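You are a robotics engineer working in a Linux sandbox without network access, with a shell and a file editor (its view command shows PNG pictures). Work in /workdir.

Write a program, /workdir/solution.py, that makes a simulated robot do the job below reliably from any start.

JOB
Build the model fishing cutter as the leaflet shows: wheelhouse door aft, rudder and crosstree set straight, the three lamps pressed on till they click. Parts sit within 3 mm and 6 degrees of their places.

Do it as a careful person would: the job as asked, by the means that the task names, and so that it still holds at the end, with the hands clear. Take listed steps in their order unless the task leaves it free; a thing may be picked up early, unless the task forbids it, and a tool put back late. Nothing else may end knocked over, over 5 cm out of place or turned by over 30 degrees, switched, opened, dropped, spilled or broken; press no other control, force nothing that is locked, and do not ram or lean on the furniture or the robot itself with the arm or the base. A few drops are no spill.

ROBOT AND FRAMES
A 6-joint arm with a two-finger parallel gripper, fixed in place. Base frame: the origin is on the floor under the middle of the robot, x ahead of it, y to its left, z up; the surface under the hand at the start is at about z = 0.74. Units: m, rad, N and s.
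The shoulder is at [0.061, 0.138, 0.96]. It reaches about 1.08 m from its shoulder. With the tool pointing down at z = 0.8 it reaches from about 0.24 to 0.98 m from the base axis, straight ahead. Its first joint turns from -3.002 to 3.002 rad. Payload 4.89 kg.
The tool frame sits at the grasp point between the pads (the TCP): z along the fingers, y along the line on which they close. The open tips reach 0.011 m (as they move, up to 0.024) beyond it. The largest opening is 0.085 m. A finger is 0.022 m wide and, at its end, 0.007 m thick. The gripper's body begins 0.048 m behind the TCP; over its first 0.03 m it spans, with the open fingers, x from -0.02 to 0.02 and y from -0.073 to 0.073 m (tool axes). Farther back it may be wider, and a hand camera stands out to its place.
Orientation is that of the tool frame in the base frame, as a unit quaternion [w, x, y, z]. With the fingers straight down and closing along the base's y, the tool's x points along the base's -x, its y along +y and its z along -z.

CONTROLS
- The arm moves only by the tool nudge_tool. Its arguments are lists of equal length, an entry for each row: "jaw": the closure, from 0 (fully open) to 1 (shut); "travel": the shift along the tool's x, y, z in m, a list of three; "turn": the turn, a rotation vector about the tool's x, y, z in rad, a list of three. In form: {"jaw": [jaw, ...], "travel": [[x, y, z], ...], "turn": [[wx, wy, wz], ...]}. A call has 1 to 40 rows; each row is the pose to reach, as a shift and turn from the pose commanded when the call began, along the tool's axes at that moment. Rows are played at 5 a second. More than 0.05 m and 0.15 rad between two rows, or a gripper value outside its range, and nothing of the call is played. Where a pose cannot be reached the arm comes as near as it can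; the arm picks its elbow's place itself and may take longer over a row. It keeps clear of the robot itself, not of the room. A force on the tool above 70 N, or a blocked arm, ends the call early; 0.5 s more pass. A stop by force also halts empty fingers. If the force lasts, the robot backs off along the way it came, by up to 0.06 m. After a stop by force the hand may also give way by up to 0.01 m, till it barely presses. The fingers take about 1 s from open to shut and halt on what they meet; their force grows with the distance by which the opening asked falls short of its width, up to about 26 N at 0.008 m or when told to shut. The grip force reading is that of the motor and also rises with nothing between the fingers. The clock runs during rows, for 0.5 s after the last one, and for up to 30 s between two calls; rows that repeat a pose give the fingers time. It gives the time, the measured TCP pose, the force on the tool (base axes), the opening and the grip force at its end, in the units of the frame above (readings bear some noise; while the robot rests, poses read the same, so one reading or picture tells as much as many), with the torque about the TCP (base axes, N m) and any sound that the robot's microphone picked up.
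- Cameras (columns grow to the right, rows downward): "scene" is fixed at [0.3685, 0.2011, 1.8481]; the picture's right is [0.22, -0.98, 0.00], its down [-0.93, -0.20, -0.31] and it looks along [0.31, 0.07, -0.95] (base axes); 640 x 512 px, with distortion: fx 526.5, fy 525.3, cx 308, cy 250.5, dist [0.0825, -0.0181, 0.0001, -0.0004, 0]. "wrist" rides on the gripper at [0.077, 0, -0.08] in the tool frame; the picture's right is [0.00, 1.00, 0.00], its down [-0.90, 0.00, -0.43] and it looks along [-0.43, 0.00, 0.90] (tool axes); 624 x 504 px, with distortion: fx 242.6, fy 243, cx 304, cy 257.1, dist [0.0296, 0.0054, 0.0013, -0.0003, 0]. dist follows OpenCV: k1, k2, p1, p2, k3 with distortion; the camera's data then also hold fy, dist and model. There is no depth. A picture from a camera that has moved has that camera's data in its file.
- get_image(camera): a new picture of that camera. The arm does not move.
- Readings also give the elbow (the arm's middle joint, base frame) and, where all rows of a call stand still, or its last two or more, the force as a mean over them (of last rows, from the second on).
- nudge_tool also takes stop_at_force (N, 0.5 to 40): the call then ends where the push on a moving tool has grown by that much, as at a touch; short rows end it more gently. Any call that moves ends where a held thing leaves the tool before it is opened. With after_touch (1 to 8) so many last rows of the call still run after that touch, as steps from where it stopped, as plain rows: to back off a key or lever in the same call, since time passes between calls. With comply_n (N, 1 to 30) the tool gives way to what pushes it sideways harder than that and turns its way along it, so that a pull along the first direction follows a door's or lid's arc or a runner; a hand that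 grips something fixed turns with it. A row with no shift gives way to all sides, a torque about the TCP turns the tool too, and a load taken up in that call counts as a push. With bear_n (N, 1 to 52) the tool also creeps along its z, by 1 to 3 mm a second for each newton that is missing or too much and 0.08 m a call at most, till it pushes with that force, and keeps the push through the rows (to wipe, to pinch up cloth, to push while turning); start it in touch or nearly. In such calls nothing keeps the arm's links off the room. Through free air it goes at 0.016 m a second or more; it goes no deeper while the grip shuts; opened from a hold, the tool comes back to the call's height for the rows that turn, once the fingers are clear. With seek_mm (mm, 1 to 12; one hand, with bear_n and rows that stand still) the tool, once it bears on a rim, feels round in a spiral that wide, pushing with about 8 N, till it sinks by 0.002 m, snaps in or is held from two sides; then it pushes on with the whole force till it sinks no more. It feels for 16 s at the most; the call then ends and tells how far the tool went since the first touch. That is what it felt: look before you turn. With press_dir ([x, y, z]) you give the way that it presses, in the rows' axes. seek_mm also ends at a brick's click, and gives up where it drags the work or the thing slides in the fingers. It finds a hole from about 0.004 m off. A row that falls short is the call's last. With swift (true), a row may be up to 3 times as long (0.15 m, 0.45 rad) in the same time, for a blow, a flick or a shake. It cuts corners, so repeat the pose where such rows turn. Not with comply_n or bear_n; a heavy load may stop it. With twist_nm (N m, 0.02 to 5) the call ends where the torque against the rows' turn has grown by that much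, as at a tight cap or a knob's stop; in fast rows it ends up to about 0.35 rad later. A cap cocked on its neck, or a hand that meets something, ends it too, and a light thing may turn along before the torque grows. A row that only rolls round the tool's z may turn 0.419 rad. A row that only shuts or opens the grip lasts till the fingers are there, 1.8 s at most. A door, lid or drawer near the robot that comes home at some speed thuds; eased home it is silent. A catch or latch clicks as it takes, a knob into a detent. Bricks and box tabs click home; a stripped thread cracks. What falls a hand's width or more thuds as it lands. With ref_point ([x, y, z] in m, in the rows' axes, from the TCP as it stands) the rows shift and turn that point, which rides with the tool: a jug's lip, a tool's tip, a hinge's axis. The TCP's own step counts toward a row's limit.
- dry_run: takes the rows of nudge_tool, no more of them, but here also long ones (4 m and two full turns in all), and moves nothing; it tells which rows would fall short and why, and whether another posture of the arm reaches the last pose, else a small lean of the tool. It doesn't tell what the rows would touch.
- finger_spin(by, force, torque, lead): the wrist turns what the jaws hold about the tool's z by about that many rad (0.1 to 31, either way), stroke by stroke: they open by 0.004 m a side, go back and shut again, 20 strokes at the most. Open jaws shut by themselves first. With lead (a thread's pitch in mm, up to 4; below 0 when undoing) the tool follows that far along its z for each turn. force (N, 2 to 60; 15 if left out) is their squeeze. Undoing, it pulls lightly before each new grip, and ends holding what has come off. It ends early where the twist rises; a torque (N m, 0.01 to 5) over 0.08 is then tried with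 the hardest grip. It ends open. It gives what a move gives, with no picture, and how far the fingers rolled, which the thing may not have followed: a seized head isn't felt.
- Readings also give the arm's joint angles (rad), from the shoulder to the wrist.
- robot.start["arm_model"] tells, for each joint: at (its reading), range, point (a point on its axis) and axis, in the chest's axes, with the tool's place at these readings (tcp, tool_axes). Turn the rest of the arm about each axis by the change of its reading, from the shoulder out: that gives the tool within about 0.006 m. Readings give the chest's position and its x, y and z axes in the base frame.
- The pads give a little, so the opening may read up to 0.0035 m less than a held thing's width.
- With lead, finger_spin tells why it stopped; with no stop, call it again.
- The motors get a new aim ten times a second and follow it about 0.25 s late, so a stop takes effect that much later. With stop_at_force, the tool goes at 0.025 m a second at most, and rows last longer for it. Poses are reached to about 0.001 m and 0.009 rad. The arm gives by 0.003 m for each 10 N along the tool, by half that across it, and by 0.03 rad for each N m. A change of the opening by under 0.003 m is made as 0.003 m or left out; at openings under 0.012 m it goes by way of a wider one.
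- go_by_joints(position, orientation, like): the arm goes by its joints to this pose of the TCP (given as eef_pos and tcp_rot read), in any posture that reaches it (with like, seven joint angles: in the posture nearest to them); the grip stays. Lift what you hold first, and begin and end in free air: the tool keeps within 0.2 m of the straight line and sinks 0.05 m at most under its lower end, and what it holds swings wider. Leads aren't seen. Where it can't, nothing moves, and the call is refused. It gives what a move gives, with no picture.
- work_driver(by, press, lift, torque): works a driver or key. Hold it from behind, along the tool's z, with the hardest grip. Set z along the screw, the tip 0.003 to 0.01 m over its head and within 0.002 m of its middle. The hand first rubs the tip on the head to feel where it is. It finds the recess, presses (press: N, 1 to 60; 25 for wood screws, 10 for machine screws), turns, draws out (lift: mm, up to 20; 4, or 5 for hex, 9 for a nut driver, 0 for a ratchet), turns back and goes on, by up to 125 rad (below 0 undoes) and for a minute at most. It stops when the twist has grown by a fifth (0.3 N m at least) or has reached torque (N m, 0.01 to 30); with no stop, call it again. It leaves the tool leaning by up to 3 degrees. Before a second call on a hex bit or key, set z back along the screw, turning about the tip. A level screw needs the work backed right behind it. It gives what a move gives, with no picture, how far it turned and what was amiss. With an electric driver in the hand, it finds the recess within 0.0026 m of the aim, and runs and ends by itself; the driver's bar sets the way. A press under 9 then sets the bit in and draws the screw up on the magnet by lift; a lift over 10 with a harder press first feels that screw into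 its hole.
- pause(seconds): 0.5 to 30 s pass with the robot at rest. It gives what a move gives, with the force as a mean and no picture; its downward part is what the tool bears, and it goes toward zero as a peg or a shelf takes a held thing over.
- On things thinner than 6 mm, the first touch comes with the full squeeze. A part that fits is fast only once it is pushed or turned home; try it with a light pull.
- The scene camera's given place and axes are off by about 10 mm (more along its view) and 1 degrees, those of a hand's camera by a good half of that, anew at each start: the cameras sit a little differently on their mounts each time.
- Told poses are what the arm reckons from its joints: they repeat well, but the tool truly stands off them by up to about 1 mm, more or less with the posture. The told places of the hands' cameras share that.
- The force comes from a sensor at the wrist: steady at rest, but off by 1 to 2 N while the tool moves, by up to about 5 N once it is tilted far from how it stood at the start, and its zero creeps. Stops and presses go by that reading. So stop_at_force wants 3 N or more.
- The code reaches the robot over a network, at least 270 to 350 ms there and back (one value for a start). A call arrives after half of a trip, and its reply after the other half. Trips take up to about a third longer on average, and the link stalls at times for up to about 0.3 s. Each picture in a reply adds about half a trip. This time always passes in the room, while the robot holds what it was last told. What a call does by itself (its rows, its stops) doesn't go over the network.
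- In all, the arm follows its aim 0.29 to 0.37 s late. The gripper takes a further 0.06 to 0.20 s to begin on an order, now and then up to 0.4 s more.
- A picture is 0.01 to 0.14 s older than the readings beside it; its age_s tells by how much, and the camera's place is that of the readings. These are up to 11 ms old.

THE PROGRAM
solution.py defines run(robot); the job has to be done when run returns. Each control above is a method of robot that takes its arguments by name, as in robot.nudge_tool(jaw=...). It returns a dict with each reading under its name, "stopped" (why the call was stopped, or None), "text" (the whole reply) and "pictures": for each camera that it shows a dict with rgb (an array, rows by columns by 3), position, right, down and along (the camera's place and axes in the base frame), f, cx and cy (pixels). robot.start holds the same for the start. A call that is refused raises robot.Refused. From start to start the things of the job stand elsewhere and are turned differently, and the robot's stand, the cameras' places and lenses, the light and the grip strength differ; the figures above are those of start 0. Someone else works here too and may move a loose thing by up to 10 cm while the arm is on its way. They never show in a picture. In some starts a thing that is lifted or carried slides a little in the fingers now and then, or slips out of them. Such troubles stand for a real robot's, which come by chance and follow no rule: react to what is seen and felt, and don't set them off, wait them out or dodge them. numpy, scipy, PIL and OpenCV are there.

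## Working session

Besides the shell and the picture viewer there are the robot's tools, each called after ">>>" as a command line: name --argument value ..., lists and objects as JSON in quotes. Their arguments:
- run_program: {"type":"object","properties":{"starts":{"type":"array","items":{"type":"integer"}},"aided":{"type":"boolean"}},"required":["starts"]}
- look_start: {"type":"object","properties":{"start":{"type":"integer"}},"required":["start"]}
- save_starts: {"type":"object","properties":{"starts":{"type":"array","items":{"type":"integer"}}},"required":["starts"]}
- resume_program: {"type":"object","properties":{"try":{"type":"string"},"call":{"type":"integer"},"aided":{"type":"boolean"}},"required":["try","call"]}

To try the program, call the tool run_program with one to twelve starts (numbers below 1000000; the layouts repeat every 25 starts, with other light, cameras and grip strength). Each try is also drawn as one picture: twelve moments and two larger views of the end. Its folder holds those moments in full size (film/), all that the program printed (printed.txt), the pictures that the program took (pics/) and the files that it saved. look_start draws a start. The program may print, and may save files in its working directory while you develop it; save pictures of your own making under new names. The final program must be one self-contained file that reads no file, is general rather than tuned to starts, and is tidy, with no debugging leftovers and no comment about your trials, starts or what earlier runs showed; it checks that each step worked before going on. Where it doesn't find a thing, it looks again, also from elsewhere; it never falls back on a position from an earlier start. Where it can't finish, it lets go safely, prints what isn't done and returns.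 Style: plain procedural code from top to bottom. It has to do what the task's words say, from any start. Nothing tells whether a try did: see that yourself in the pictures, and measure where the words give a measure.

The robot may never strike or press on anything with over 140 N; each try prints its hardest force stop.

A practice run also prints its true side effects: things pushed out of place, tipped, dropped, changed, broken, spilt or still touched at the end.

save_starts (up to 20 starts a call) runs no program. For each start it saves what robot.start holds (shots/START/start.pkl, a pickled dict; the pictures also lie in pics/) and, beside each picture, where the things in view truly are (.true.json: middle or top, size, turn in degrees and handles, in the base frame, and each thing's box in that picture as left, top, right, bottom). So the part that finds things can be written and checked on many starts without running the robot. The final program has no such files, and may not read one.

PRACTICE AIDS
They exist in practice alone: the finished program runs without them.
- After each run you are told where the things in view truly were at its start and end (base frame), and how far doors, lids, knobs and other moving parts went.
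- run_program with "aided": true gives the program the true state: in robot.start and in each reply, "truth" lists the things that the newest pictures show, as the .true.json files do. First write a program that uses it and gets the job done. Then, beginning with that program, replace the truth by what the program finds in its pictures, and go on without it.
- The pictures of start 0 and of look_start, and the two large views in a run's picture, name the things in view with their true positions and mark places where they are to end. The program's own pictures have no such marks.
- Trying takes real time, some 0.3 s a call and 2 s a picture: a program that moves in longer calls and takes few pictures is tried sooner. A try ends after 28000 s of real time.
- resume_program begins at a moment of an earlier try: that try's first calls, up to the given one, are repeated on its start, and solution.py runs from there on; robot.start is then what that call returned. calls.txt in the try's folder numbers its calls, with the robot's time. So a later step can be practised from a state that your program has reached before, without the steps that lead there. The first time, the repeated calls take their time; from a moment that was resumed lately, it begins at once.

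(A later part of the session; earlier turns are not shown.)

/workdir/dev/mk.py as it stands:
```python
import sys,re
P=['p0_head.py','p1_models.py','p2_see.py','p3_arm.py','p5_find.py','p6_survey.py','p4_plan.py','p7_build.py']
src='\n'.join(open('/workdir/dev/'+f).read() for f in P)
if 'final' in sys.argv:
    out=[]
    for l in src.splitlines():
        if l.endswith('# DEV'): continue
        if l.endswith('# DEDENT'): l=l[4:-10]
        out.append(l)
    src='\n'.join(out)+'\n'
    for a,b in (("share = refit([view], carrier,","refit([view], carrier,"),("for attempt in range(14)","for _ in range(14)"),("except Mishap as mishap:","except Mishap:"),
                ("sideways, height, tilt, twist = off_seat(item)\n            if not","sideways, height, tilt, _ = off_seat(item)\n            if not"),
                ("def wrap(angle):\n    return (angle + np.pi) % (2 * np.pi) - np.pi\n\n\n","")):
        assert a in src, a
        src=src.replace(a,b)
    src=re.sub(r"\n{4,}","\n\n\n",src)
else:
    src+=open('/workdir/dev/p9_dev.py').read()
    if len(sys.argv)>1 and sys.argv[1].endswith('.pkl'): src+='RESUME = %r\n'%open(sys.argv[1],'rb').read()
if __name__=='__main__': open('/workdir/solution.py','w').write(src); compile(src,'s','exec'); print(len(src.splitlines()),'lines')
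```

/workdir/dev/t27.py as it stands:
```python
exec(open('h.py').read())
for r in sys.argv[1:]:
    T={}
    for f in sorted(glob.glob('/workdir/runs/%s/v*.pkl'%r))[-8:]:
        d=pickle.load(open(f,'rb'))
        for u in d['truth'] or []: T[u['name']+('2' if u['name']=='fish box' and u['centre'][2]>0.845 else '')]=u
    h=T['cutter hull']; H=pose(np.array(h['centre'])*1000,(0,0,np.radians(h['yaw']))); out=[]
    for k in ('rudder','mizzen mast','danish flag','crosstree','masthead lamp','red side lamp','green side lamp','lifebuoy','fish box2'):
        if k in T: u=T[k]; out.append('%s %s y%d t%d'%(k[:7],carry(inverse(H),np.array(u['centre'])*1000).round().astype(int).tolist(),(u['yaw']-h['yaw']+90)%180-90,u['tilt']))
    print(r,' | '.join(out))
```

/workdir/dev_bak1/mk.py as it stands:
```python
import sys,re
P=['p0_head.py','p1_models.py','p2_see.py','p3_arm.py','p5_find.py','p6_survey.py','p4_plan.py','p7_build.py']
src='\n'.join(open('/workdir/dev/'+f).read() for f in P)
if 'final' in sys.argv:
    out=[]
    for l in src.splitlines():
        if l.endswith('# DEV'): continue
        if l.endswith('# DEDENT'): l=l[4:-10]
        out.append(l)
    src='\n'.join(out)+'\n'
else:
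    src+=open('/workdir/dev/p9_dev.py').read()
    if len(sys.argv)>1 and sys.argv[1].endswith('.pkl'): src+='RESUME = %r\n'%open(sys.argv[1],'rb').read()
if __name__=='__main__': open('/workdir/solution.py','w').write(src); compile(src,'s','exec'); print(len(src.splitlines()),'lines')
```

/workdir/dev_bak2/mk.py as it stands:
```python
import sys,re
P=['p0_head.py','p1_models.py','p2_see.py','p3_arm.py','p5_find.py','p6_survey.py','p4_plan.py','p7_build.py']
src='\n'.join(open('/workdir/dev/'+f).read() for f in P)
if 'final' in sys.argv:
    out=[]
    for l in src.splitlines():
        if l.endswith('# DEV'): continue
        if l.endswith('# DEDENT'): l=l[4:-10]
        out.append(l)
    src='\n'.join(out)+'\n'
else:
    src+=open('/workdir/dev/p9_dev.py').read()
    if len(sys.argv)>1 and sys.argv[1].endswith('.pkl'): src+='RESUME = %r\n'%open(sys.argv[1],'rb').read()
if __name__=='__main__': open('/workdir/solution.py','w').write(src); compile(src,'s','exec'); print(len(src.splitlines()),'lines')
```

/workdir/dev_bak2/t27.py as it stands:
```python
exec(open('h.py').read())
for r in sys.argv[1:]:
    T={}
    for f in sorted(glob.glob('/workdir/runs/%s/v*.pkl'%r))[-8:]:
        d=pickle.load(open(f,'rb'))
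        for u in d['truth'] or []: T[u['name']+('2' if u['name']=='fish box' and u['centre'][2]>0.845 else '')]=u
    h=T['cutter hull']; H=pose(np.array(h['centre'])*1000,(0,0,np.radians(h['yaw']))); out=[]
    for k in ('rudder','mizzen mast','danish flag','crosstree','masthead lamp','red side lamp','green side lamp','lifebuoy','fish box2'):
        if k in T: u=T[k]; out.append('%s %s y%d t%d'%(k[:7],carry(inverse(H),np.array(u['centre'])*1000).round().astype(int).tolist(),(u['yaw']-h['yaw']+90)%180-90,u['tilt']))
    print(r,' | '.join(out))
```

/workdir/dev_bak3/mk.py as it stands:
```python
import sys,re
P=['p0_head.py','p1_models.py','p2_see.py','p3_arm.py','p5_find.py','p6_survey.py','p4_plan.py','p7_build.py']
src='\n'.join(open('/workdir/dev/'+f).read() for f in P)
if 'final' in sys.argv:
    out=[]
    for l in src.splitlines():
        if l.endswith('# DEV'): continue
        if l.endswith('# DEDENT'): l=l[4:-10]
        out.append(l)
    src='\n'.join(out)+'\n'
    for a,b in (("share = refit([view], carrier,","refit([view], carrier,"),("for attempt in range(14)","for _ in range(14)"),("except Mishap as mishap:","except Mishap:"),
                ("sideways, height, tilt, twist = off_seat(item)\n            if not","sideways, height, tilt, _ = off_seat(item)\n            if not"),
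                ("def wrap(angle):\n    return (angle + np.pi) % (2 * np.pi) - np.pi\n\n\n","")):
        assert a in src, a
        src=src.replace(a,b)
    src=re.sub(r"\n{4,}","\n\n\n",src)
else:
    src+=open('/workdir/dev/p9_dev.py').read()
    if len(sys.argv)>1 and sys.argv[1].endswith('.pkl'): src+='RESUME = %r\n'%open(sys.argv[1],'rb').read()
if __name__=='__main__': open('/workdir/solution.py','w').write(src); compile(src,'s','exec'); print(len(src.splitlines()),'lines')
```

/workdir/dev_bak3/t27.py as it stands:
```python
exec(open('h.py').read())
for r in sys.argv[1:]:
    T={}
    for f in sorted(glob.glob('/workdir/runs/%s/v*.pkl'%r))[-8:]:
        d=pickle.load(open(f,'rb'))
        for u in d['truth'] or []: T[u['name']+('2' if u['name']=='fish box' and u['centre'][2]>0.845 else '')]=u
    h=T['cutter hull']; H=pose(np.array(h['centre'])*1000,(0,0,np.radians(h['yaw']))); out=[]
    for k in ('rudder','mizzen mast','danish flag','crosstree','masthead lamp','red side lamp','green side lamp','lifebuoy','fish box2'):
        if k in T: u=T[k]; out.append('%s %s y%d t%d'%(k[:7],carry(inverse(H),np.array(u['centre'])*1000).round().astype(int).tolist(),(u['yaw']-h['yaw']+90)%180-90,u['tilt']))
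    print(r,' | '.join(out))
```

View /workdir/runs/027_start37/film.png

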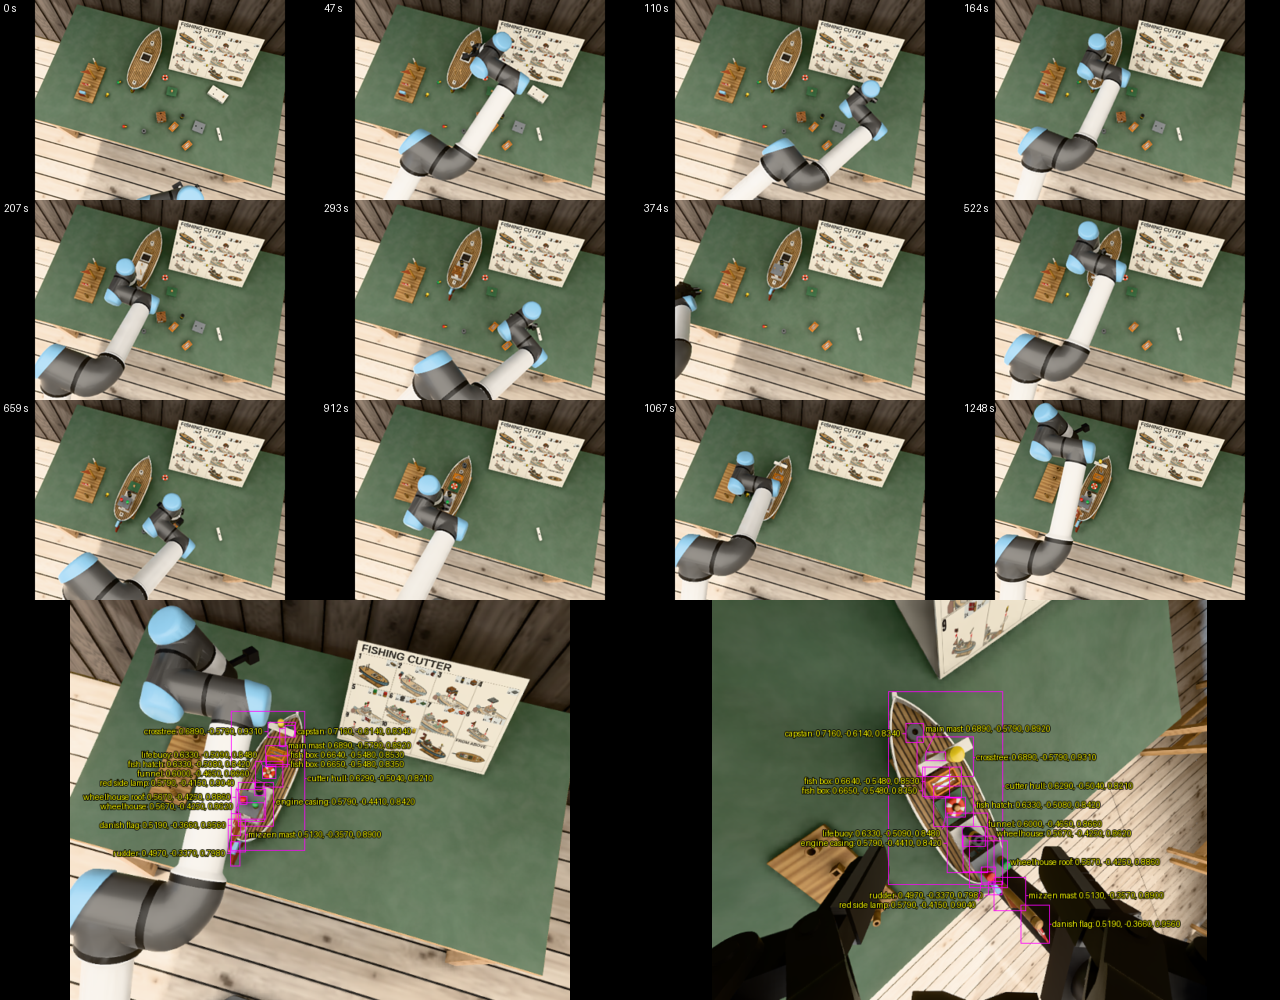

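```bash
cd /workdir/dev; python t27.py 027_start37 027_start38 027_start39 027_start41 2>&1 | tail -80; python lv.py 027_start38 90 125
```

```text
Traceback (most recent call last):
  File "/workdir/dev/t27.py", line 7, in <module>
    h=T['cutter hull']; H=pose(np.array(h['centre'])*1000,(0,0,np.radians(h['yaw']))); out=[]
      ~^^^^^^^^^^^^^^^
KeyError: 'cutter hull'
93  hover roof 0.56 [-0.4 0.1 -0.3] [0.01 -0.13 0.02]
95  play 32 {'saf': 4} [-0. 0. 10.6] [0.1 -0.5 -0.1] 58.0 stopped in row 25: F
95  lowered [-0.07 0.01 -0.29]
98  confirm roof 0.78 [0.53 0.13 0.17 0.09 0.09 0.15]
98 == roof attempt 1
98  off seat [0.55 0.17 0. 0.] False
98 == green lamp attempt 0
98  plan None ((3.76), 14.6, 'lean', ([45., 45.]), ([358.47, -553.88, 747.14, 94.23, 13.72, -56.93])) cpu 451
98  hold 14.6 [-13.37 13.37 27.66 52.38 126.46 -21.7]
100  confirm green lamp 0.79 [0.2 0.16 0.76 0.2 -0.2 0.]
104 !! mishap: the fingers missed the green lamp
105 == green lamp attempt 1
114  locate green lamp 0.85 [272.65 -515.29 747.14 68.84 58.11 -7.58]
114  plan None ((4.11), 14.6, 'lean', ([53., 38.]), ([272.65, -515.29, 747.14, 68.84, 58.11, -7.58])) cpu 500
114  hold 14.6 [-12.35 12.35 28.9 55.2 133.26 -18.74]
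117  confirm green lamp 0.87 [-0.07 -0.12 0.2 -0.9 0.9 0.]
124  play 16 {'saf': 4} [-0.3 -0.8 9.9] [-0.2 -1.7 -2.3] 14.8 stopped in row 10: F
124  lowered [-0.37 -0.89 -0.24]
```

```bash
cd /workdir/dev; ls -la /tmp/r16.pkl; python mk.py /tmp/r16.pkl
```

```text
-rw-r--r-- 1 agent agent 8862 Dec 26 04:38 /tmp/r16.pkl
1934 lines
```

>>> resume_program --try "025_start16" --call 331

```text
start 16: the program ran to its end; ended at 2381 s after 235 calls; force stops 0; side effects: none; picture: runs/028_start16/film.png
truly, at the start (base frame, m): cutter hull middle [0.538, -0.556, 0.821], turned -138.0 degrees; engine casing middle [0.481, -0.79, 0.76], turned -142.0 degrees; wheelhouse middle [0.347, -0.846, 0.76], turned 140.0 degrees; wheelhouse roof middle [0.177, -0.664, 0.744], turned -158.0 degrees; funnel middle [0.571, -0.328, 0.764], turned -55.0 degrees; fish hatch middle [0.367, -0.952, 0.755], turned -39.0 degrees; lifebuoy middle [0.771, -0.617, 0.745], turned -27.0 degrees; fish box middle [0.245, -0.584, 0.751], turned -179.0 degrees; fish box middle [0.625, -0.687, 0.751], turned -134.0 degrees; capstan middle [0.704, -0.372, 0.752], turned -10.0 degrees; main mast middle [0.897, -0.406, 0.822], turned -136.0 degrees; crosstree middle [0.247, -0.944, 0.744], turned 160.0 degrees; mizzen mast middle [0.881, -0.341, 0.82], turned -136.0 degrees; danish flag middle [0.832, -0.312, 0.782], turned -136.0 degrees; rudder middle [0.793, -0.269, 0.792], turned -136.0 degrees; red side lamp middle [0.632, -0.631, 0.747], turned -154.0 degrees
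truly, at the end (base frame, m): cutter hull middle [0.538, -0.555, 0.821], turned -138.0 degrees; engine casing middle [0.598, -0.501, 0.842], turned -139.0 degrees; wheelhouse middle [0.613, -0.488, 0.862], turned -137.0 degrees; wheelhouse roof middle [0.613, -0.489, 0.886], turned -138.0 degrees; funnel middle [0.574, -0.522, 0.866], turned -119.0 degrees; fish hatch middle [0.532, -0.559, 0.842], turned 41.0 degrees; lifebuoy middle [0.531, -0.559, 0.848], turned -93.0 degrees; fish box middle [0.496, -0.592, 0.853], turned -138.0 degrees; fish box middle [0.495, -0.593, 0.835], turned -138.0 degrees; capstan middle [0.432, -0.648, 0.834], turned -14.0 degrees; main mast middle [0.466, -0.619, 0.892], turned -169.0 degrees; crosstree middle [0.466, -0.619, 0.931], turned -138.0 degrees; mizzen mast middle [0.678, -0.431, 0.89], turned -138.0 degrees; danish flag middle [0.669, -0.438, 0.956], turned -136.0 degrees; rudder middle [0.697, -0.414, 0.798], turned -138.0 degrees; red side lamp middle [0.624, -0.5, 0.904], turned 92.0 degrees
Not done (the yellow lamp would not go in its place): yellow lamp.
344 !! mishap: the fingers missed the yellow lamp; 361 !! mishap: there is no room to grip the yellow lamp; 376 !! mishap: the fingers missed the yellow lamp; 393 !! mishap: there is no room to grip the yellow lamp; 411 !! mishap: there is no room to grip the yellow lamp; 430 !! mishap: there is no room to grip the yellow lamp; 446 !! mishap: there is no room to grip the yellow lamp; 463 !! mishap: there is no room to grip the yellow lamp; 481 !! mishap: there is no room to grip the yellow lamp; 497 !! mishap: there is no room to grip the yellow lamp; 514 !! mishap: there is no room to grip the yellow lamp; 531 !! mishap: there is no room to grip the yellow lamp; 547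 !! mishap: there is no room to grip the yellow lamp; 564 !! mishap: there is no room to grip the yellow lamp
calls 566 sim 2381 real 2222
```

```bash
cd /workdir/dev; python lv.py 028_start16 331 470 | cut -c1-220; ls ../runs/028_start16 | head -80
```

```text
331 == yellow lamp attempt 0
340  locate yellow lamp 0.7 [451.78 -649.91 829.03 9. -120.88 -117.85]
340  plan None None cpu 908
340  hold 21.1 [11.68 25.27 10.65 87.35 -25.53 -25.53]
340  go [416. -645. 898.] height 1198 spare -4.1 [20, 19]
342  confirm yellow lamp 0.62 [0.67 -0.21 1.07 -0.04 -1.43 0.02]
343  play 14 {'saf': 6} [-9.2 -1.7 17.2] [0.6 -1. 0.8] 27.3 stopped in row 11: F
344 !! mishap: the fingers missed the yellow lamp
345 == yellow lamp attempt 1
355  locate yellow lamp 0.67 [451.62 -649.79 829.32 -87.3 36.49 53.65]
355  plan None None cpu 992
355  shove [([427.01, -604.86, 849.44, 44.16, 134.87, -55.53]), ([436.37, -612.37, 849.44, 44.16, 134.87, -55.53])]
361 !! mishap: there is no room to grip the yellow lamp
362 == yellow lamp attempt 2
372  locate yellow lamp 0.7 [451.74 -649.82 829.29 -61.94 90.44 100.81]
372  plan None None cpu 1077
372  hold 22.9 [-14.23 18.09 11.43 87.26 25.93 25.93]
372  go [422. -644. 897.] height 1197 spare -1.5 [20, 12]
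374  confirm yellow lamp 0.74 [0.25 0.36 0.87 1.33 -0.93 0.01]
375  play 14 {'saf': 6} [-8.8 -1.9 21.2] [0.2 -1. 1.] 29.6 stopped in row 9: F
376 !! mishap: the fingers missed the yellow lamp
377 == yellow lamp attempt 3
387  locate yellow lamp 0.71 [451.62 -649.3 828.56 -85.88 -6.59 13.49]
387  plan None None cpu 1162
387  shove [([467.87, -656.73, 854.49, -28.02, 161.14, 30.75]), ([455.88, -656.18, 854.49, -28.02, 161.14, 30.75])]
391  play 8 {'saf': 5} [5.2 -0.4 1.1] [2.7 1.5 0.1] 0.0 stopped in row 7: F
393 !! mishap: there is no room to grip the yellow lamp
394 == yellow lamp attempt 4
405  locate yellow lamp 0.75 [448.24 -649.51 830.22 -77.07 60.8 64.34]
405  plan None None cpu 1250
405  shove [([466.56, -661.19, 852.78, -36.67, 166.61, 28.42]), ([460.15, -656.39, 852.78, -36.67, 166.61, 28.42])]
411 !! mishap: there is no room to grip the yellow lamp
412 == yellow lamp attempt 5
423  locate yellow lamp 0.7 [448.91 -645.39 828.19 -71.42 56.92 78.92]
423  plan None None cpu 1362
423  shove [([419.65, -606.41, 851.55, 125.76, 70.74, 27.6]), ([429.38, -613.45, 851.55, 125.76, 70.74, 27.6])]
430 !! mishap: there is no room to grip the yellow lamp
431 == yellow lamp attempt 6
440  locate yellow lamp 0.72 [447.67 -645.55 828.69 -82. -12.37 -3.78]
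440  plan None None cpu 1465
440  shove [([419.82, -604.45, 850.34, 76.02, 116.11, -20.49]), ([434.36, -611.14, 850.34, 76.02, 116.11, -20.49])]
440  go [400. -576. 887.] height 1187 spare -4.6 [20, 20]
446 !! mishap: there is no room to grip the yellow lamp
447 == yellow lamp attempt 7
457  locate yellow lamp 0.77 [449.08 -646.87 828.28 -52.3 -77.55 -76.18]
457  plan None None cpu 1562
457  shove [([425.62, -614.47, 852.76, -87.8 , 116.41, -20.87]), ([429.99, -621.17, 852.76, -87.8 , 116.41, -20.87])]
463 !! mishap: there is no room to grip the yellow lamp
464 == yellow lamp attempt 8
calls.txt
end.pkl
film
film.png
log.txt
o0342_confirm_yellow_lamp.jpg
o0374_confirm_yellow_lamp.jpg
pics
printed.txt
s0331.pkl
s0345.pkl
s0362.pkl
s0377.pkl
s0394.pkl
s0412.pkl
s0431.pkl
s0447.pkl
s0464.pkl
s0482.pkl
s0498.pkl
s0515.pkl
s0532.pkl
s0548.pkl
solution.py
v0333.pkl
v0335.pkl
v0337.pkl
v0340.pkl
v0342.pkl
v0348.pkl
v0350.pkl
v0352.pkl
v0355.pkl
v0365.pkl
v0367.pkl
v0369.pkl
v0372.pkl
v0374.pkl
v0380.pkl
v0382.pkl
v0384.pkl
v0387.pkl
v0398.pkl
v0400.pkl
v0402.pkl
v0405.pkl
v0416.pkl
v0418.pkl
v0420.pkl
v0423.pkl
v0433.pkl
v0435.pkl
v0437.pkl
v0440.pkl
v0450.pkl
v0452.pkl
v0454.pkl
v0457.pkl
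v0468.pkl
v0470.pkl
v0472.pkl
v0475.pkl
v0485.pkl
v0487.pkl
v0489.pkl
v0492.pkl
v0501.pkl
v0503.pkl
v0505.pkl
v0508.pkl
v0519.pkl
v0521.pkl
v0523.pkl
v0526.pkl
v0535.pkl
v0537.pkl
v0539.pkl
v0542.pkl
v0552.pkl
v0554.pkl
```

```bash
cd /workdir/dev; python mk.py
```

```text
1933 lines
```

>>> run_program --starts '[17,18,19,20,21,22,23,24]'

```text
start 17: the program ran to its end; ended at 1109 s after 375 calls; force stops 0; side effects: none; picture: runs/029_start17/film.png
truly, at the start (base frame, m): cutter hull middle [0.491, -0.655, 0.821], turned -135.0 degrees; engine casing middle [0.365, -0.935, 0.76], turned -167.0 degrees; wheelhouse middle [0.312, -0.827, 0.76], turned -21.0 degrees; wheelhouse roof middle [0.244, -0.889, 0.744], turned -34.0 degrees; funnel middle [0.297, -0.619, 0.764], turned -107.0 degrees; fish hatch middle [0.249, -0.711, 0.755], turned 2.0 degrees; lifebuoy middle [0.159, -0.647, 0.745], turned 7.0 degrees; fish box middle [0.186, -0.784, 0.751], turned 129.0 degrees; fish box middle [0.476, -0.519, 0.751], turned 9.0 degrees; capstan middle [0.645, -0.706, 0.752], turned -72.0 degrees; main mast middle [0.714, -0.43, 0.822], turned -150.0 degrees; crosstree middle [0.144, -0.73, 0.744], turned -9.0 degrees; mizzen mast middle [0.715, -0.364, 0.82], turned -150.0 degrees; danish flag middle [0.674, -0.323, 0.782], turned -150.0 degrees; rudder middle [0.647, -0.272, 0.792], turned -150.0 degrees; red side lamp middle [0.389, -0.619, 0.747], turned 119.0 degrees
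truly, at the end (base frame, m): cutter hull middle [0.491, -0.654, 0.821], turned -135.0 degrees; engine casing middle [0.548, -0.597, 0.842], turned -136.0 degrees; wheelhouse middle [0.562, -0.583, 0.862], turned -136.0 degrees; wheelhouse roof middle [0.563, -0.583, 0.886], turned -135.0 degrees; funnel middle [0.526, -0.619, 0.866], turned -129.0 degrees; fish hatch middle [0.486, -0.658, 0.842], turned -135.0 degrees; lifebuoy middle [0.487, -0.659, 0.848], turned 15.0 degrees; fish box middle [0.452, -0.694, 0.853], turned 45.0 degrees; fish box middle [0.452, -0.694, 0.835], turned 45.0 degrees; capstan middle [0.392, -0.754, 0.834], turned -68.0 degrees; main mast middle [0.423, -0.723, 0.892], turned -180.0 degrees; crosstree middle [0.423, -0.722, 0.931], turned -135.0 degrees; mizzen mast middle [0.624, -0.522, 0.89], turned -135.0 degrees; danish flag middle [0.616, -0.53, 0.956], turned -134.0 degrees; rudder middle [0.642, -0.504, 0.798], turned -136.0 degrees; red side lamp middle [0.574, -0.595, 0.904], turned -91.0 degrees
The cutter is built.
224 !! mishap: the lifebuoy is not where it was
calls 375 sim 1109 real 1458

start 18: the program ran to its end; ended at 1224 s after 379 calls; force stops 0; side effects: none; picture: runs/029_start18/film.png
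truly, at the start (base frame, m): cutter hull middle [0.308, -0.678, 0.821], turned -135.0 degrees; engine casing middle [0.134, -0.928, 0.76], turned -58.0 degrees; wheelhouse middle [-0.017, -0.786, 0.76], turned 65.0 degrees; wheelhouse roof middle [0.254, -0.898, 0.744], turned 51.0 degrees; funnel middle [0.205, -0.598, 0.764], turned -146.0 degrees; fish hatch middle [0.069, -0.811, 0.755], turned -137.0 degrees; lifebuoy middle [0.307, -0.835, 0.745], turned -160.0 degrees; fish box middle [0.069, -0.708, 0.751], turned -17.0 degrees; fish box middle [0.289, -0.522, 0.751], turned 20.0 degrees; capstan middle [0.448, -0.688, 0.752], turned -175.0 degrees; main mast middle [0.602, -0.432, 0.822], turned -106.0 degrees; crosstree middle [-0.153, -0.851, 0.744], turned -119.0 degrees; mizzen mast middle [0.557, -0.384, 0.82], turned -106.0 degrees; danish flag middle [0.499, -0.383, 0.782], turned -106.0 degrees; rudder middle [0.445, -0.366, 0.792], turned -106.0 degrees; red side lamp middle [0.574, -0.738, 0.747], turned 6.0 degrees
truly, at the end (base frame, m): cutter hull middle [0.308, -0.677, 0.821], turned -135.0 degrees; engine casing middle [0.364, -0.619, 0.842], turned -135.0 degrees; wheelhouse middle [0.379, -0.606, 0.862], turned -136.0 degrees; wheelhouse roof middle [0.378, -0.606, 0.886], turned 45.0 degrees; funnel middle [0.341, -0.641, 0.866], turned -171.0 degrees; fish hatch middle [0.303, -0.682, 0.842], turned -135.0 degrees; lifebuoy middle [0.304, -0.682, 0.848], turned -151.0 degrees; fish box middle [0.268, -0.718, 0.853], turned 45.0 degrees; fish box middle [0.268, -0.717, 0.835], turned -135.0 degrees; capstan middle [0.209, -0.777, 0.834], turned -68.0 degrees; main mast middle [0.24, -0.746, 0.892], turned -150.0 degrees; crosstree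 middle [0.24, -0.746, 0.931], turned -135.0 degrees; mizzen mast middle [0.439, -0.544, 0.89], turned -135.0 degrees; danish flag middle [0.432, -0.552, 0.957], turned -136.0 degrees; rudder middle [0.457, -0.526, 0.798], turned -133.0 degrees; red side lamp middle [0.39, -0.617, 0.904], turned -9.0 degrees
The cutter is built.

calls 379 sim 1224 real 1604

start 19: the program ran to its end; ended at 1282 s after 388 calls; force stops 0; side effects: none; picture: runs/029_start19/film.png
truly, at the start (base frame, m): cutter hull middle [0.627, -0.607, 0.821], turned -135.0 degrees; engine casing middle [0.268, -0.803, 0.76], turned -47.0 degrees; wheelhouse middle [0.699, -0.702, 0.76], turned 124.0 degrees; wheelhouse roof middle [0.269, -0.982, 0.744], turned -6.0 degrees; funnel middle [0.451, -0.421, 0.764], turned 56.0 degrees; fish hatch middle [0.176, -0.928, 0.755], turned -42.0 degrees; lifebuoy middle [0.499, -0.384, 0.745], turned -45.0 degrees; fish box middle [0.377, -0.573, 0.751], turned 114.0 degrees; fish box middle [0.403, -0.806, 0.751], turned 178.0 degrees; capstan middle [0.231, -0.647, 0.752], turned 111.0 degrees; main mast middle [0.85, -0.408, 0.822], turned -124.0 degrees; crosstree middle [0.171, -0.75, 0.744], turned -85.0 degrees; mizzen mast middle [0.821, -0.348, 0.82], turned -124.0 degrees; danish flag middle [0.766, -0.329, 0.782], turned -124.0 degrees; rudder middle [0.72, -0.297, 0.792], turned -124.0 degrees; red side lamp middle [0.279, -0.712, 0.747], turned 73.0 degrees
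truly, at the end (base frame, m): cutter hull middle [0.589, -0.585, 0.821], turned -138.0 degrees; engine casing middle [0.65, -0.531, 0.842], turned -139.0 degrees; wheelhouse middle [0.665, -0.518, 0.862], turned -139.0 degrees; wheelhouse roof middle [0.664, -0.517, 0.886], turned 42.0 degrees; funnel middle [0.626, -0.552, 0.866], turned 15.0 degrees; fish hatch middle [0.585, -0.589, 0.842], turned 40.0 degrees; lifebuoy middle [0.584, -0.588, 0.848], turned -66.0 degrees; fish box middle [0.548, -0.622, 0.835], turned 43.0 degrees; fish box middle [0.548, -0.622, 0.853], turned -137.0 degrees; capstan middle [0.485, -0.678, 0.834], turned 110.0 degrees; main mast middle [0.517, -0.649, 0.892], turned -153.0 degrees; crosstree middle [0.518, -0.649, 0.931], turned -138.0 degrees; mizzen mast middle [0.729, -0.46, 0.89], turned -138.0 degrees; danish flag middle [0.721, -0.467, 0.957], turned -138.0 degrees; rudder middle [0.747, -0.442, 0.798], turned -137.0 degrees; red side lamp middle [0.675, -0.529, 0.904], turned -153.0 degrees
The cutter is built.
53 !! haul [ 11.41 -47.16   0.     0.     0.    -3.03] [  5.5    0.   104.23 180.     0.     0.  ]; 63 !! mishap: the wheelhouse is not where it was
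calls 388 sim 1282 real 1633

start 20: the program ran to its end; ended at 1076 s after 349 calls; force stops 0; side effects: none; picture: runs/029_start20/film.png
truly, at the start (base frame, m): cutter hull middle [0.569, -0.576, 0.821], turned -132.0 degrees; engine casing middle [0.368, -0.935, 0.76], turned 81.0 degrees; wheelhouse middle [0.332, -0.796, 0.76], turned -116.0 degrees; wheelhouse roof middle [0.529, -0.796, 0.744], turned 107.0 degrees; funnel middle [0.34, -0.513, 0.764], turned -128.0 degrees; fish hatch middle [0.2, -0.73, 0.755], turned 134.0 degrees; lifebuoy middle [0.669, -0.767, 0.745], turned 177.0 degrees; fish box middle [0.527, -0.362, 0.751], turned -85.0 degrees; fish box middle [0.173, -0.664, 0.751], turned 105.0 degrees; capstan middle [0.446, -0.359, 0.752], turned 168.0 degrees; main mast middle [0.823, -0.378, 0.822], turned -135.0 degrees; crosstree middle [0.221, -0.918, 0.744], turned -18.0 degrees; mizzen mast middle [0.807, -0.314, 0.82], turned -135.0 degrees; danish flag middle [0.757, -0.285, 0.782], turned -135.0 degrees; rudder middle [0.718, -0.243, 0.792], turned -135.0 degrees; red side lamp middle [0.44, -0.546, 0.747], turned 25.0 degrees
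truly, at the end (base frame, m): cutter hull middle [0.569, -0.576, 0.821], turned -132.0 degrees; engine casing middle [0.623, -0.516, 0.842], turned -132.0 degrees; wheelhouse middle [0.636, -0.501, 0.862], turned -133.0 degrees; wheelhouse roof middle [0.637, -0.501, 0.886], turned 48.0 degrees; funnel middle [0.602, -0.54, 0.866], turned -149.0 degrees; fish hatch middle [0.565, -0.58, 0.842], turned 48.0 degrees; lifebuoy middle [0.565, -0.581, 0.848], turned 151.0 degrees; fish box middle [0.531, -0.618, 0.835], turned -132.0 degrees; fish box middle [0.531, -0.619, 0.853], turned 47.0 degrees; capstan middle [0.475, -0.68, 0.834], turned 133.0 degrees; main mast middle [0.505, -0.648, 0.892], turned -177.0 degrees; crosstree middle [0.505, -0.648, 0.931], turned 48.0 degrees; mizzen mast middle [0.695, -0.437, 0.89], turned -132.0 degrees; danish flag middle [0.688, -0.446, 0.957], turned -134.0 degrees; rudder middle [0.712, -0.418, 0.798], turned -133.0 degrees; red side lamp middle [0.649, -0.512, 0.904], turned 81.0 degrees
The cutter is built.
121 !! mishap: the red lamp is not where it was
calls 349 sim 1076 real 1397

start 21: the program ran to its end; ended at 1262 s after 397 calls; force stops 0; side effects: none; picture: runs/029_start21/film.png
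truly, at the start (base frame, m): cutter hull middle [0.527, -0.616, 0.821], turned -134.0 degrees; engine casing middle [0.675, -0.743, 0.76], turned -68.0 degrees; wheelhouse middle [0.284, -0.843, 0.76], turned 0.0 degrees; wheelhouse roof middle [0.483, -0.866, 0.744], turned 148.0 degrees; funnel middle [0.535, -0.395, 0.764], turned 77.0 degrees; fish hatch middle [0.156, -0.906, 0.755], turned 10.0 degrees; lifebuoy middle [0.426, -0.436, 0.745], turned 65.0 degrees; fish box middle [0.481, -0.505, 0.751], turned -78.0 degrees; fish box middle [0.333, -0.549, 0.751], turned 122.0 degrees; capstan middle [0.573, -0.814, 0.752], turned -39.0 degrees; main mast middle [0.852, -0.49, 0.822], turned -122.0 degrees; crosstree middle [0.236, -0.703, 0.744], turned -44.0 degrees; mizzen mast middle [0.822, -0.431, 0.82], turned -122.0 degrees; danish flag middle [0.766, -0.413, 0.782], turned -122.0 degrees; rudder middle [0.719, -0.382, 0.792], turned -122.0 degrees; red side lamp middle [0.709, -0.618, 0.747], turned 138.0 degrees
truly, at the end (base frame, m): cutter hull middle [0.527, -0.616, 0.821], turned -134.0 degrees; engine casing middle [0.583, -0.557, 0.842], turned -135.0 degrees; wheelhouse middle [0.598, -0.544, 0.862], turned -135.0 degrees; wheelhouse roof middle [0.598, -0.545, 0.886], turned -134.0 degrees; funnel middle [0.561, -0.58, 0.866], turned 29.0 degrees; fish hatch middle [0.523, -0.62, 0.842], turned 46.0 degrees; lifebuoy middle [0.525, -0.62, 0.848], turned 66.0 degrees; fish box middle [0.487, -0.657, 0.835], turned -134.0 degrees; fish box middle [0.487, -0.657, 0.853], turned 46.0 degrees; capstan middle [0.429, -0.716, 0.834], turned -41.0 degrees; main mast middle [0.46, -0.685, 0.892], turned -150.0 degrees; crosstree middle [0.46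, -0.685, 0.931], turned -135.0 degrees; mizzen mast middle [0.658, -0.482, 0.89], turned -134.0 degrees; danish flag middle [0.65, -0.49, 0.956], turned -134.0 degrees; rudder middle [0.676, -0.464, 0.798], turned -135.0 degrees; green side lamp middle [0.586, -0.533, 0.904], turned 103.0 degrees
The cutter is built.
94 !! mishap: the roof is not where it was; 233 !! mishap: the box slipped out
calls 397 sim 1261 real 1743

start 22: the program ran to its end; ended at 1293 s after 399 calls; force stops 0; side effects: none; picture: runs/029_start22/film.png
truly, at the start (base frame, m): cutter hull middle [0.689, -0.235, 0.821], turned -135.0 degrees; engine casing middle [0.488, -0.451, 0.76], turned -75.0 degrees; wheelhouse middle [0.47, -0.131, 0.76], turned -69.0 degrees; wheelhouse roof middle [0.444, -0.293, 0.744], turned 138.0 degrees; funnel middle [0.823, 0.005, 0.764], turned 105.0 degrees; fish hatch middle [0.553, -0.175, 0.755], turned -9.0 degrees; lifebuoy middle [0.924, -0.136, 0.745], turned -28.0 degrees; fish box middle [0.4, -0.225, 0.751], turned -96.0 degrees; fish box middle [0.474, -0.599, 0.751], turned -53.0 degrees; capstan middle [0.711, -0.348, 0.752], turned 88.0 degrees; main mast middle [0.946, 0.081, 0.822], turned -126.0 degrees; crosstree middle [0.363, -0.358, 0.744], turned -60.0 degrees; mizzen mast middle [0.92, 0.142, 0.82], turned -126.0 degrees; danish flag middle [0.866, 0.163, 0.782], turned -126.0 degrees; rudder middle [0.821, 0.197, 0.792], turned -126.0 degrees; red side lamp middle [1.064, -0.151, 0.747], turned 105.0 degrees
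truly, at the end (base frame, m): cutter hull middle [0.527, -0.395, 0.821], turned -141.0 degrees; engine casing middle [0.589, -0.344, 0.842], turned -141.0 degrees; wheelhouse middle [0.605, -0.332, 0.862], turned -141.0 degrees; wheelhouse roof middle [0.604, -0.332, 0.886], turned -141.0 degrees; funnel middle [0.563, -0.364, 0.866], turned 122.0 degrees; fish hatch middle [0.522, -0.399, 0.842], turned -141.0 degrees; lifebuoy middle [0.522, -0.398, 0.848], turned -97.0 degrees; fish box middle [0.483, -0.43, 0.835], turned -141.0 degrees; fish box middle [0.483, -0.431, 0.853], turned 39.0 degrees; capstan middle [0.417, -0.483, 0.834], turned 41.0 degrees; main mast middle [0.451, -0.455, 0.892], turned 169.0 degrees; crosstree middle [0.451, -0.455, 0.931], turned -141.0 degrees; mizzen mast middle [0.673, -0.277, 0.89], turned -141.0 degrees; danish flag middle [0.664, -0.285, 0.957], turned -142.0 degrees; rudder middle [0.693, -0.261, 0.798], turned -140.0 degrees; red side lamp middle [0.615, -0.344, 0.904], turned -173.0 degrees
The cutter is built.
129 !! haul [237.32  -2.39   0.     0.     0.    -6.13] [  5.5    0.   104.23 180.     0.     0.  ]
calls 399 sim 1293 real 1800

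start 23: the program ran to its end; ended at 1110 s after 359 calls; force stops 0; side effects: none; picture: runs/029_start23/film.png
truly, at the start (base frame, m): cutter hull middle [0.598, -0.473, 0.821], turned 145.0 degrees; engine casing middle [0.244, -0.826, 0.76], turned -111.0 degrees; wheelhouse middle [0.278, -0.683, 0.76], turned -31.0 degrees; wheelhouse roof middle [0.113, -0.711, 0.744], turned -49.0 degrees; funnel middle [0.462, -0.61, 0.764], turned 136.0 degrees; fish hatch middle [0.148, -0.637, 0.755], turned -45.0 degrees; lifebuoy middle [0.384, -0.215, 0.745], turned -40.0 degrees; fish box middle [0.369, -0.57, 0.751], turned -54.0 degrees; fish box middle [0.191, -0.527, 0.751], turned 130.0 degrees; capstan middle [0.468, -0.206, 0.752], turned -27.0 degrees; main mast middle [0.872, -0.341, 0.822], turned -115.0 degrees; crosstree middle [0.235, -0.576, 0.744], turned -53.0 degrees; mizzen mast middle [0.835, -0.286, 0.82], turned -115.0 degrees; danish flag middle [0.778, -0.276, 0.782], turned -115.0 degrees; rudder middle [0.727, -0.25, 0.792], turned -115.0 degrees; red side lamp middle [0.316, -0.536, 0.747], turned -57.0 degrees
truly, at the end (base frame, m): cutter hull middle [0.566, -0.454, 0.821], turned 145.0 degrees; engine casing middle [0.632, -0.5, 0.842], turned 145.0 degrees; wheelhouse middle [0.649, -0.512, 0.862], turned 145.0 degrees; wheelhouse roof middle [0.649, -0.511, 0.886], turned -34.0 degrees; funnel middle [0.605, -0.481, 0.866], turned 153.0 degrees; fish hatch middle [0.561, -0.451, 0.842], turned -35.0 degrees; lifebuoy middle [0.561, -0.451, 0.848], turned -36.0 degrees; fish box middle [0.52, -0.423, 0.853], turned -35.0 degrees; fish box middle [0.52, -0.422, 0.835], turned 146.0 degrees;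 capstan middle [0.451, -0.375, 0.834], turned -42.0 degrees; main mast middle [0.486, -0.4, 0.892], turned -137.0 degrees; crosstree middle [0.486, -0.4, 0.931], turned -33.0 degrees; mizzen mast middle [0.72, -0.561, 0.89], turned 145.0 degrees; danish flag middle [0.711, -0.554, 0.956], turned 146.0 degrees; rudder middle [0.741, -0.575, 0.798], turned 145.0 degrees; red side lamp middle [0.64, -0.524, 0.904], turned 84.0 degrees
The cutter is built.
36 !! haul [41.74  3.41  0.    0.    0.    0.62] [  5.5    0.   104.23 180.     0.     0.  ]
calls 359 sim 1110 real 1487

start 24: the program ran to its end; ended at 1107 s after 366 calls; force stops 0; side effects: none; picture: runs/029_start24/film.png
truly, at the start (base frame, m): cutter hull middle [0.491, -0.584, 0.821], turned -135.0 degrees; engine casing middle [0.318, -0.835, 0.76], turned 1.0 degrees; wheelhouse middle [0.616, -0.671, 0.76], turned 17.0 degrees; wheelhouse roof middle [0.135, -0.756, 0.744], turned -149.0 degrees; funnel middle [0.266, -0.636, 0.764], turned 111.0 degrees; fish hatch middle [0.286, -0.504, 0.755], turned 174.0 degrees; lifebuoy middle [0.564, -0.356, 0.745], turned -178.0 degrees; fish box middle [0.093, -0.661, 0.751], turned 41.0 degrees; fish box middle [0.17, -0.877, 0.751], turned 134.0 degrees; capstan middle [0.49, -0.768, 0.752], turned 166.0 degrees; main mast middle [0.769, -0.37, 0.822], turned -132.0 degrees; crosstree middle [0.243, -0.737, 0.744], turned -46.0 degrees; mizzen mast middle [0.75, -0.306, 0.82], turned -132.0 degrees; danish flag middle [0.698, -0.28, 0.782], turned -132.0 degrees; rudder middle [0.657, -0.24, 0.792], turned -132.0 degrees; red side lamp middle [0.49, -0.456, 0.747], turned -72.0 degrees
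truly, at the end (base frame, m): cutter hull middle [0.492, -0.584, 0.821], turned -134.0 degrees; engine casing middle [0.548, -0.525, 0.842], turned -135.0 degrees; wheelhouse middle [0.562, -0.512, 0.862], turned -135.0 degrees; wheelhouse roof middle [0.562, -0.512, 0.886], turned -134.0 degrees; funnel middle [0.526, -0.548, 0.866], turned 100.0 degrees; fish hatch middle [0.487, -0.588, 0.842], turned 45.0 degrees; lifebuoy middle [0.487, -0.588, 0.848], turned 134.0 degrees; fish box middle [0.453, -0.624, 0.853], turned 46.0 degrees; fish box middle [0.452, -0.624, 0.835], turned 46.0 degrees; capstan middle [0.394, -0.684, 0.834], turned 159.0 degrees; main mast middle [0.424, -0.653, 0.892], turned -164.0 degrees; crosstree middle [0.424, -0.653, 0.931], turned -134.0 degrees; mizzen mast middle [0.623, -0.45, 0.89], turned -134.0 degrees; danish flag middle [0.615, -0.458, 0.957], turned -134.0 degrees; rudder middle [0.64, -0.431, 0.798], turned -133.0 degrees; green side lamp middle [0.551, -0.5, 0.904], turned -131.0 degrees
The cutter is built.

calls 366 sim 1107 real 1471
```

```bash
cd /workdir/dev; ls ../runs/029_start17 | grep -v -E "^(v|s|o)[0-9]"; ls ../runs/029_start17/film; cat ../runs/029_start17/printed.txt; cat t27.py; grep -n "STEPS" -A22 p1_models.py | head -50
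```

```text
calls.txt
end.pkl
film
film.png
log.txt
pics
printed.txt
solution.py
00_0s.png
01_37s.png
02_117s.png
03_151s.png
04_195s.png
05_276s.png
06_341s.png
07_478s.png
08_597s.png
09_740s.png
10_1029s.png
11_1109s.png
The cutter is built.
224 !! mishap: the lifebuoy is not where it was
calls 375 sim 1109 real 1458
exec(open('h.py').read())
for r in sys.argv[1:]:
    T={}
    for f in sorted(glob.glob('/workdir/runs/%s/v*.pkl'%r))[-8:]:
        d=pickle.load(open(f,'rb'))
        for u in d['truth'] or []: T[u['name']+('2' if u['name']=='fish box' and u['centre'][2]>0.845 else '')]=u
    h=T['cutter hull']; H=pose(np.array(h['centre'])*1000,(0,0,np.radians(h['yaw']))); out=[]
    for k in ('rudder','mizzen mast','danish flag','crosstree','masthead lamp','red side lamp','green side lamp','lifebuoy','fish box2'):
        if k in T: u=T[k]; out.append('%s %s y%d t%d'%(k[:7],carry(inverse(H),np.array(u['centre'])*1000).round().astype(int).tolist(),(u['yaw']-h['yaw']+90)%180-90,u['tilt']))
    print(r,' | '.join(out))
116:STEPS = [("casing", "hull", (-81.5, 0, 82), 80), ("rudder", "hull", (-193.3, 0, 76), 24),
117-         ("wheelhouse", "hull", (-101.5, 0, 102), 60), ("funnel", "casing", (32, 0, 20), 20),
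118-         ("roof", "hull", (-101.5, 0, 142.2), 20),
119-         ("green lamp", "hull", (-101.5, -16, 151.8), 10), ("red lamp", "hull", (-101.5, 16, 151.8), 10),
120-         ("hatch", "hull", (5.5, 0, 86.3), 7.5), ("box", "hull", (55.5, 0, 84.4), 4.3), ("capstan", "hull", (139.5, 0, 82), 16),
121-         ("upper box", "box", (0, 0, 18.7), 4.3), ("lifebuoy", "hatch", (0, 0, 16.5), 14.5),
122-         ("mizzen mast", "hull", (-154.5, 0, 82), 22), ("main mast", "hull", (95.5, 0, 82), 22),
123-         ("flag", "mizzen mast", (0, 0, 119.3), 16.5), ("crosstree", "hull", (95.5, 0, 187), 35),
124-         ("yellow lamp", "hull", (95.5, 0, 211.3), 10.5)]
```

```bash
cd /workdir/dev; cat > ends.py <<'E'
import sys,glob,cv2,numpy as np
ims=[]
for r in sys.argv[1:]:
    fs=sorted(glob.glob('/workdir/runs/%s/pics/*wrist*.png'%r),key=lambda f:int(f.split('/')[-1].split('_')[0]))[-6:]
    row=[]
    for f in (fs[0],fs[2]) if len(sys.argv)>5 else fs[0:6:2]+fs[5:6]:
        im=cv2.imread(f)[40:400,130:490].copy(); cv2.putText(im,r[-7:]+' '+f.split('/')[-1][:4],(4,16),0,0.5,(0,255,255),1); row.append(im)
    ims+=row
while len(ims)%4: ims.append(ims[0]*0)
cv2.imwrite('/workdir/v/a.png',np.vstack([np.hstack(ims[i:i+4]) for i in range(0,len(ims),4)]))
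E
ls ../runs/029_start17/pics | tail -8; python ends.py 029_start17 029_start18 029_start19 029_start20 029_start21 029_start22 029_start23 029_start24; for s in 17 18 19 20 21 22 23 24; do echo $s $(grep -c snap ../runs/029_start$s/calls.txt) $(grep "pushed" ../runs/029_start$s/log.txt | grep -c snap); done
```

```text
416_wrist.json
416_wrist.png
419_wrist.json
419_wrist.png
421_wrist.json
421_wrist.png
423_wrist.json
423_wrist.png
17 0 3
18 0 3
19 0 3
20 0 3
21 0 3
22 0 3
23 0 3
24 0 3
```

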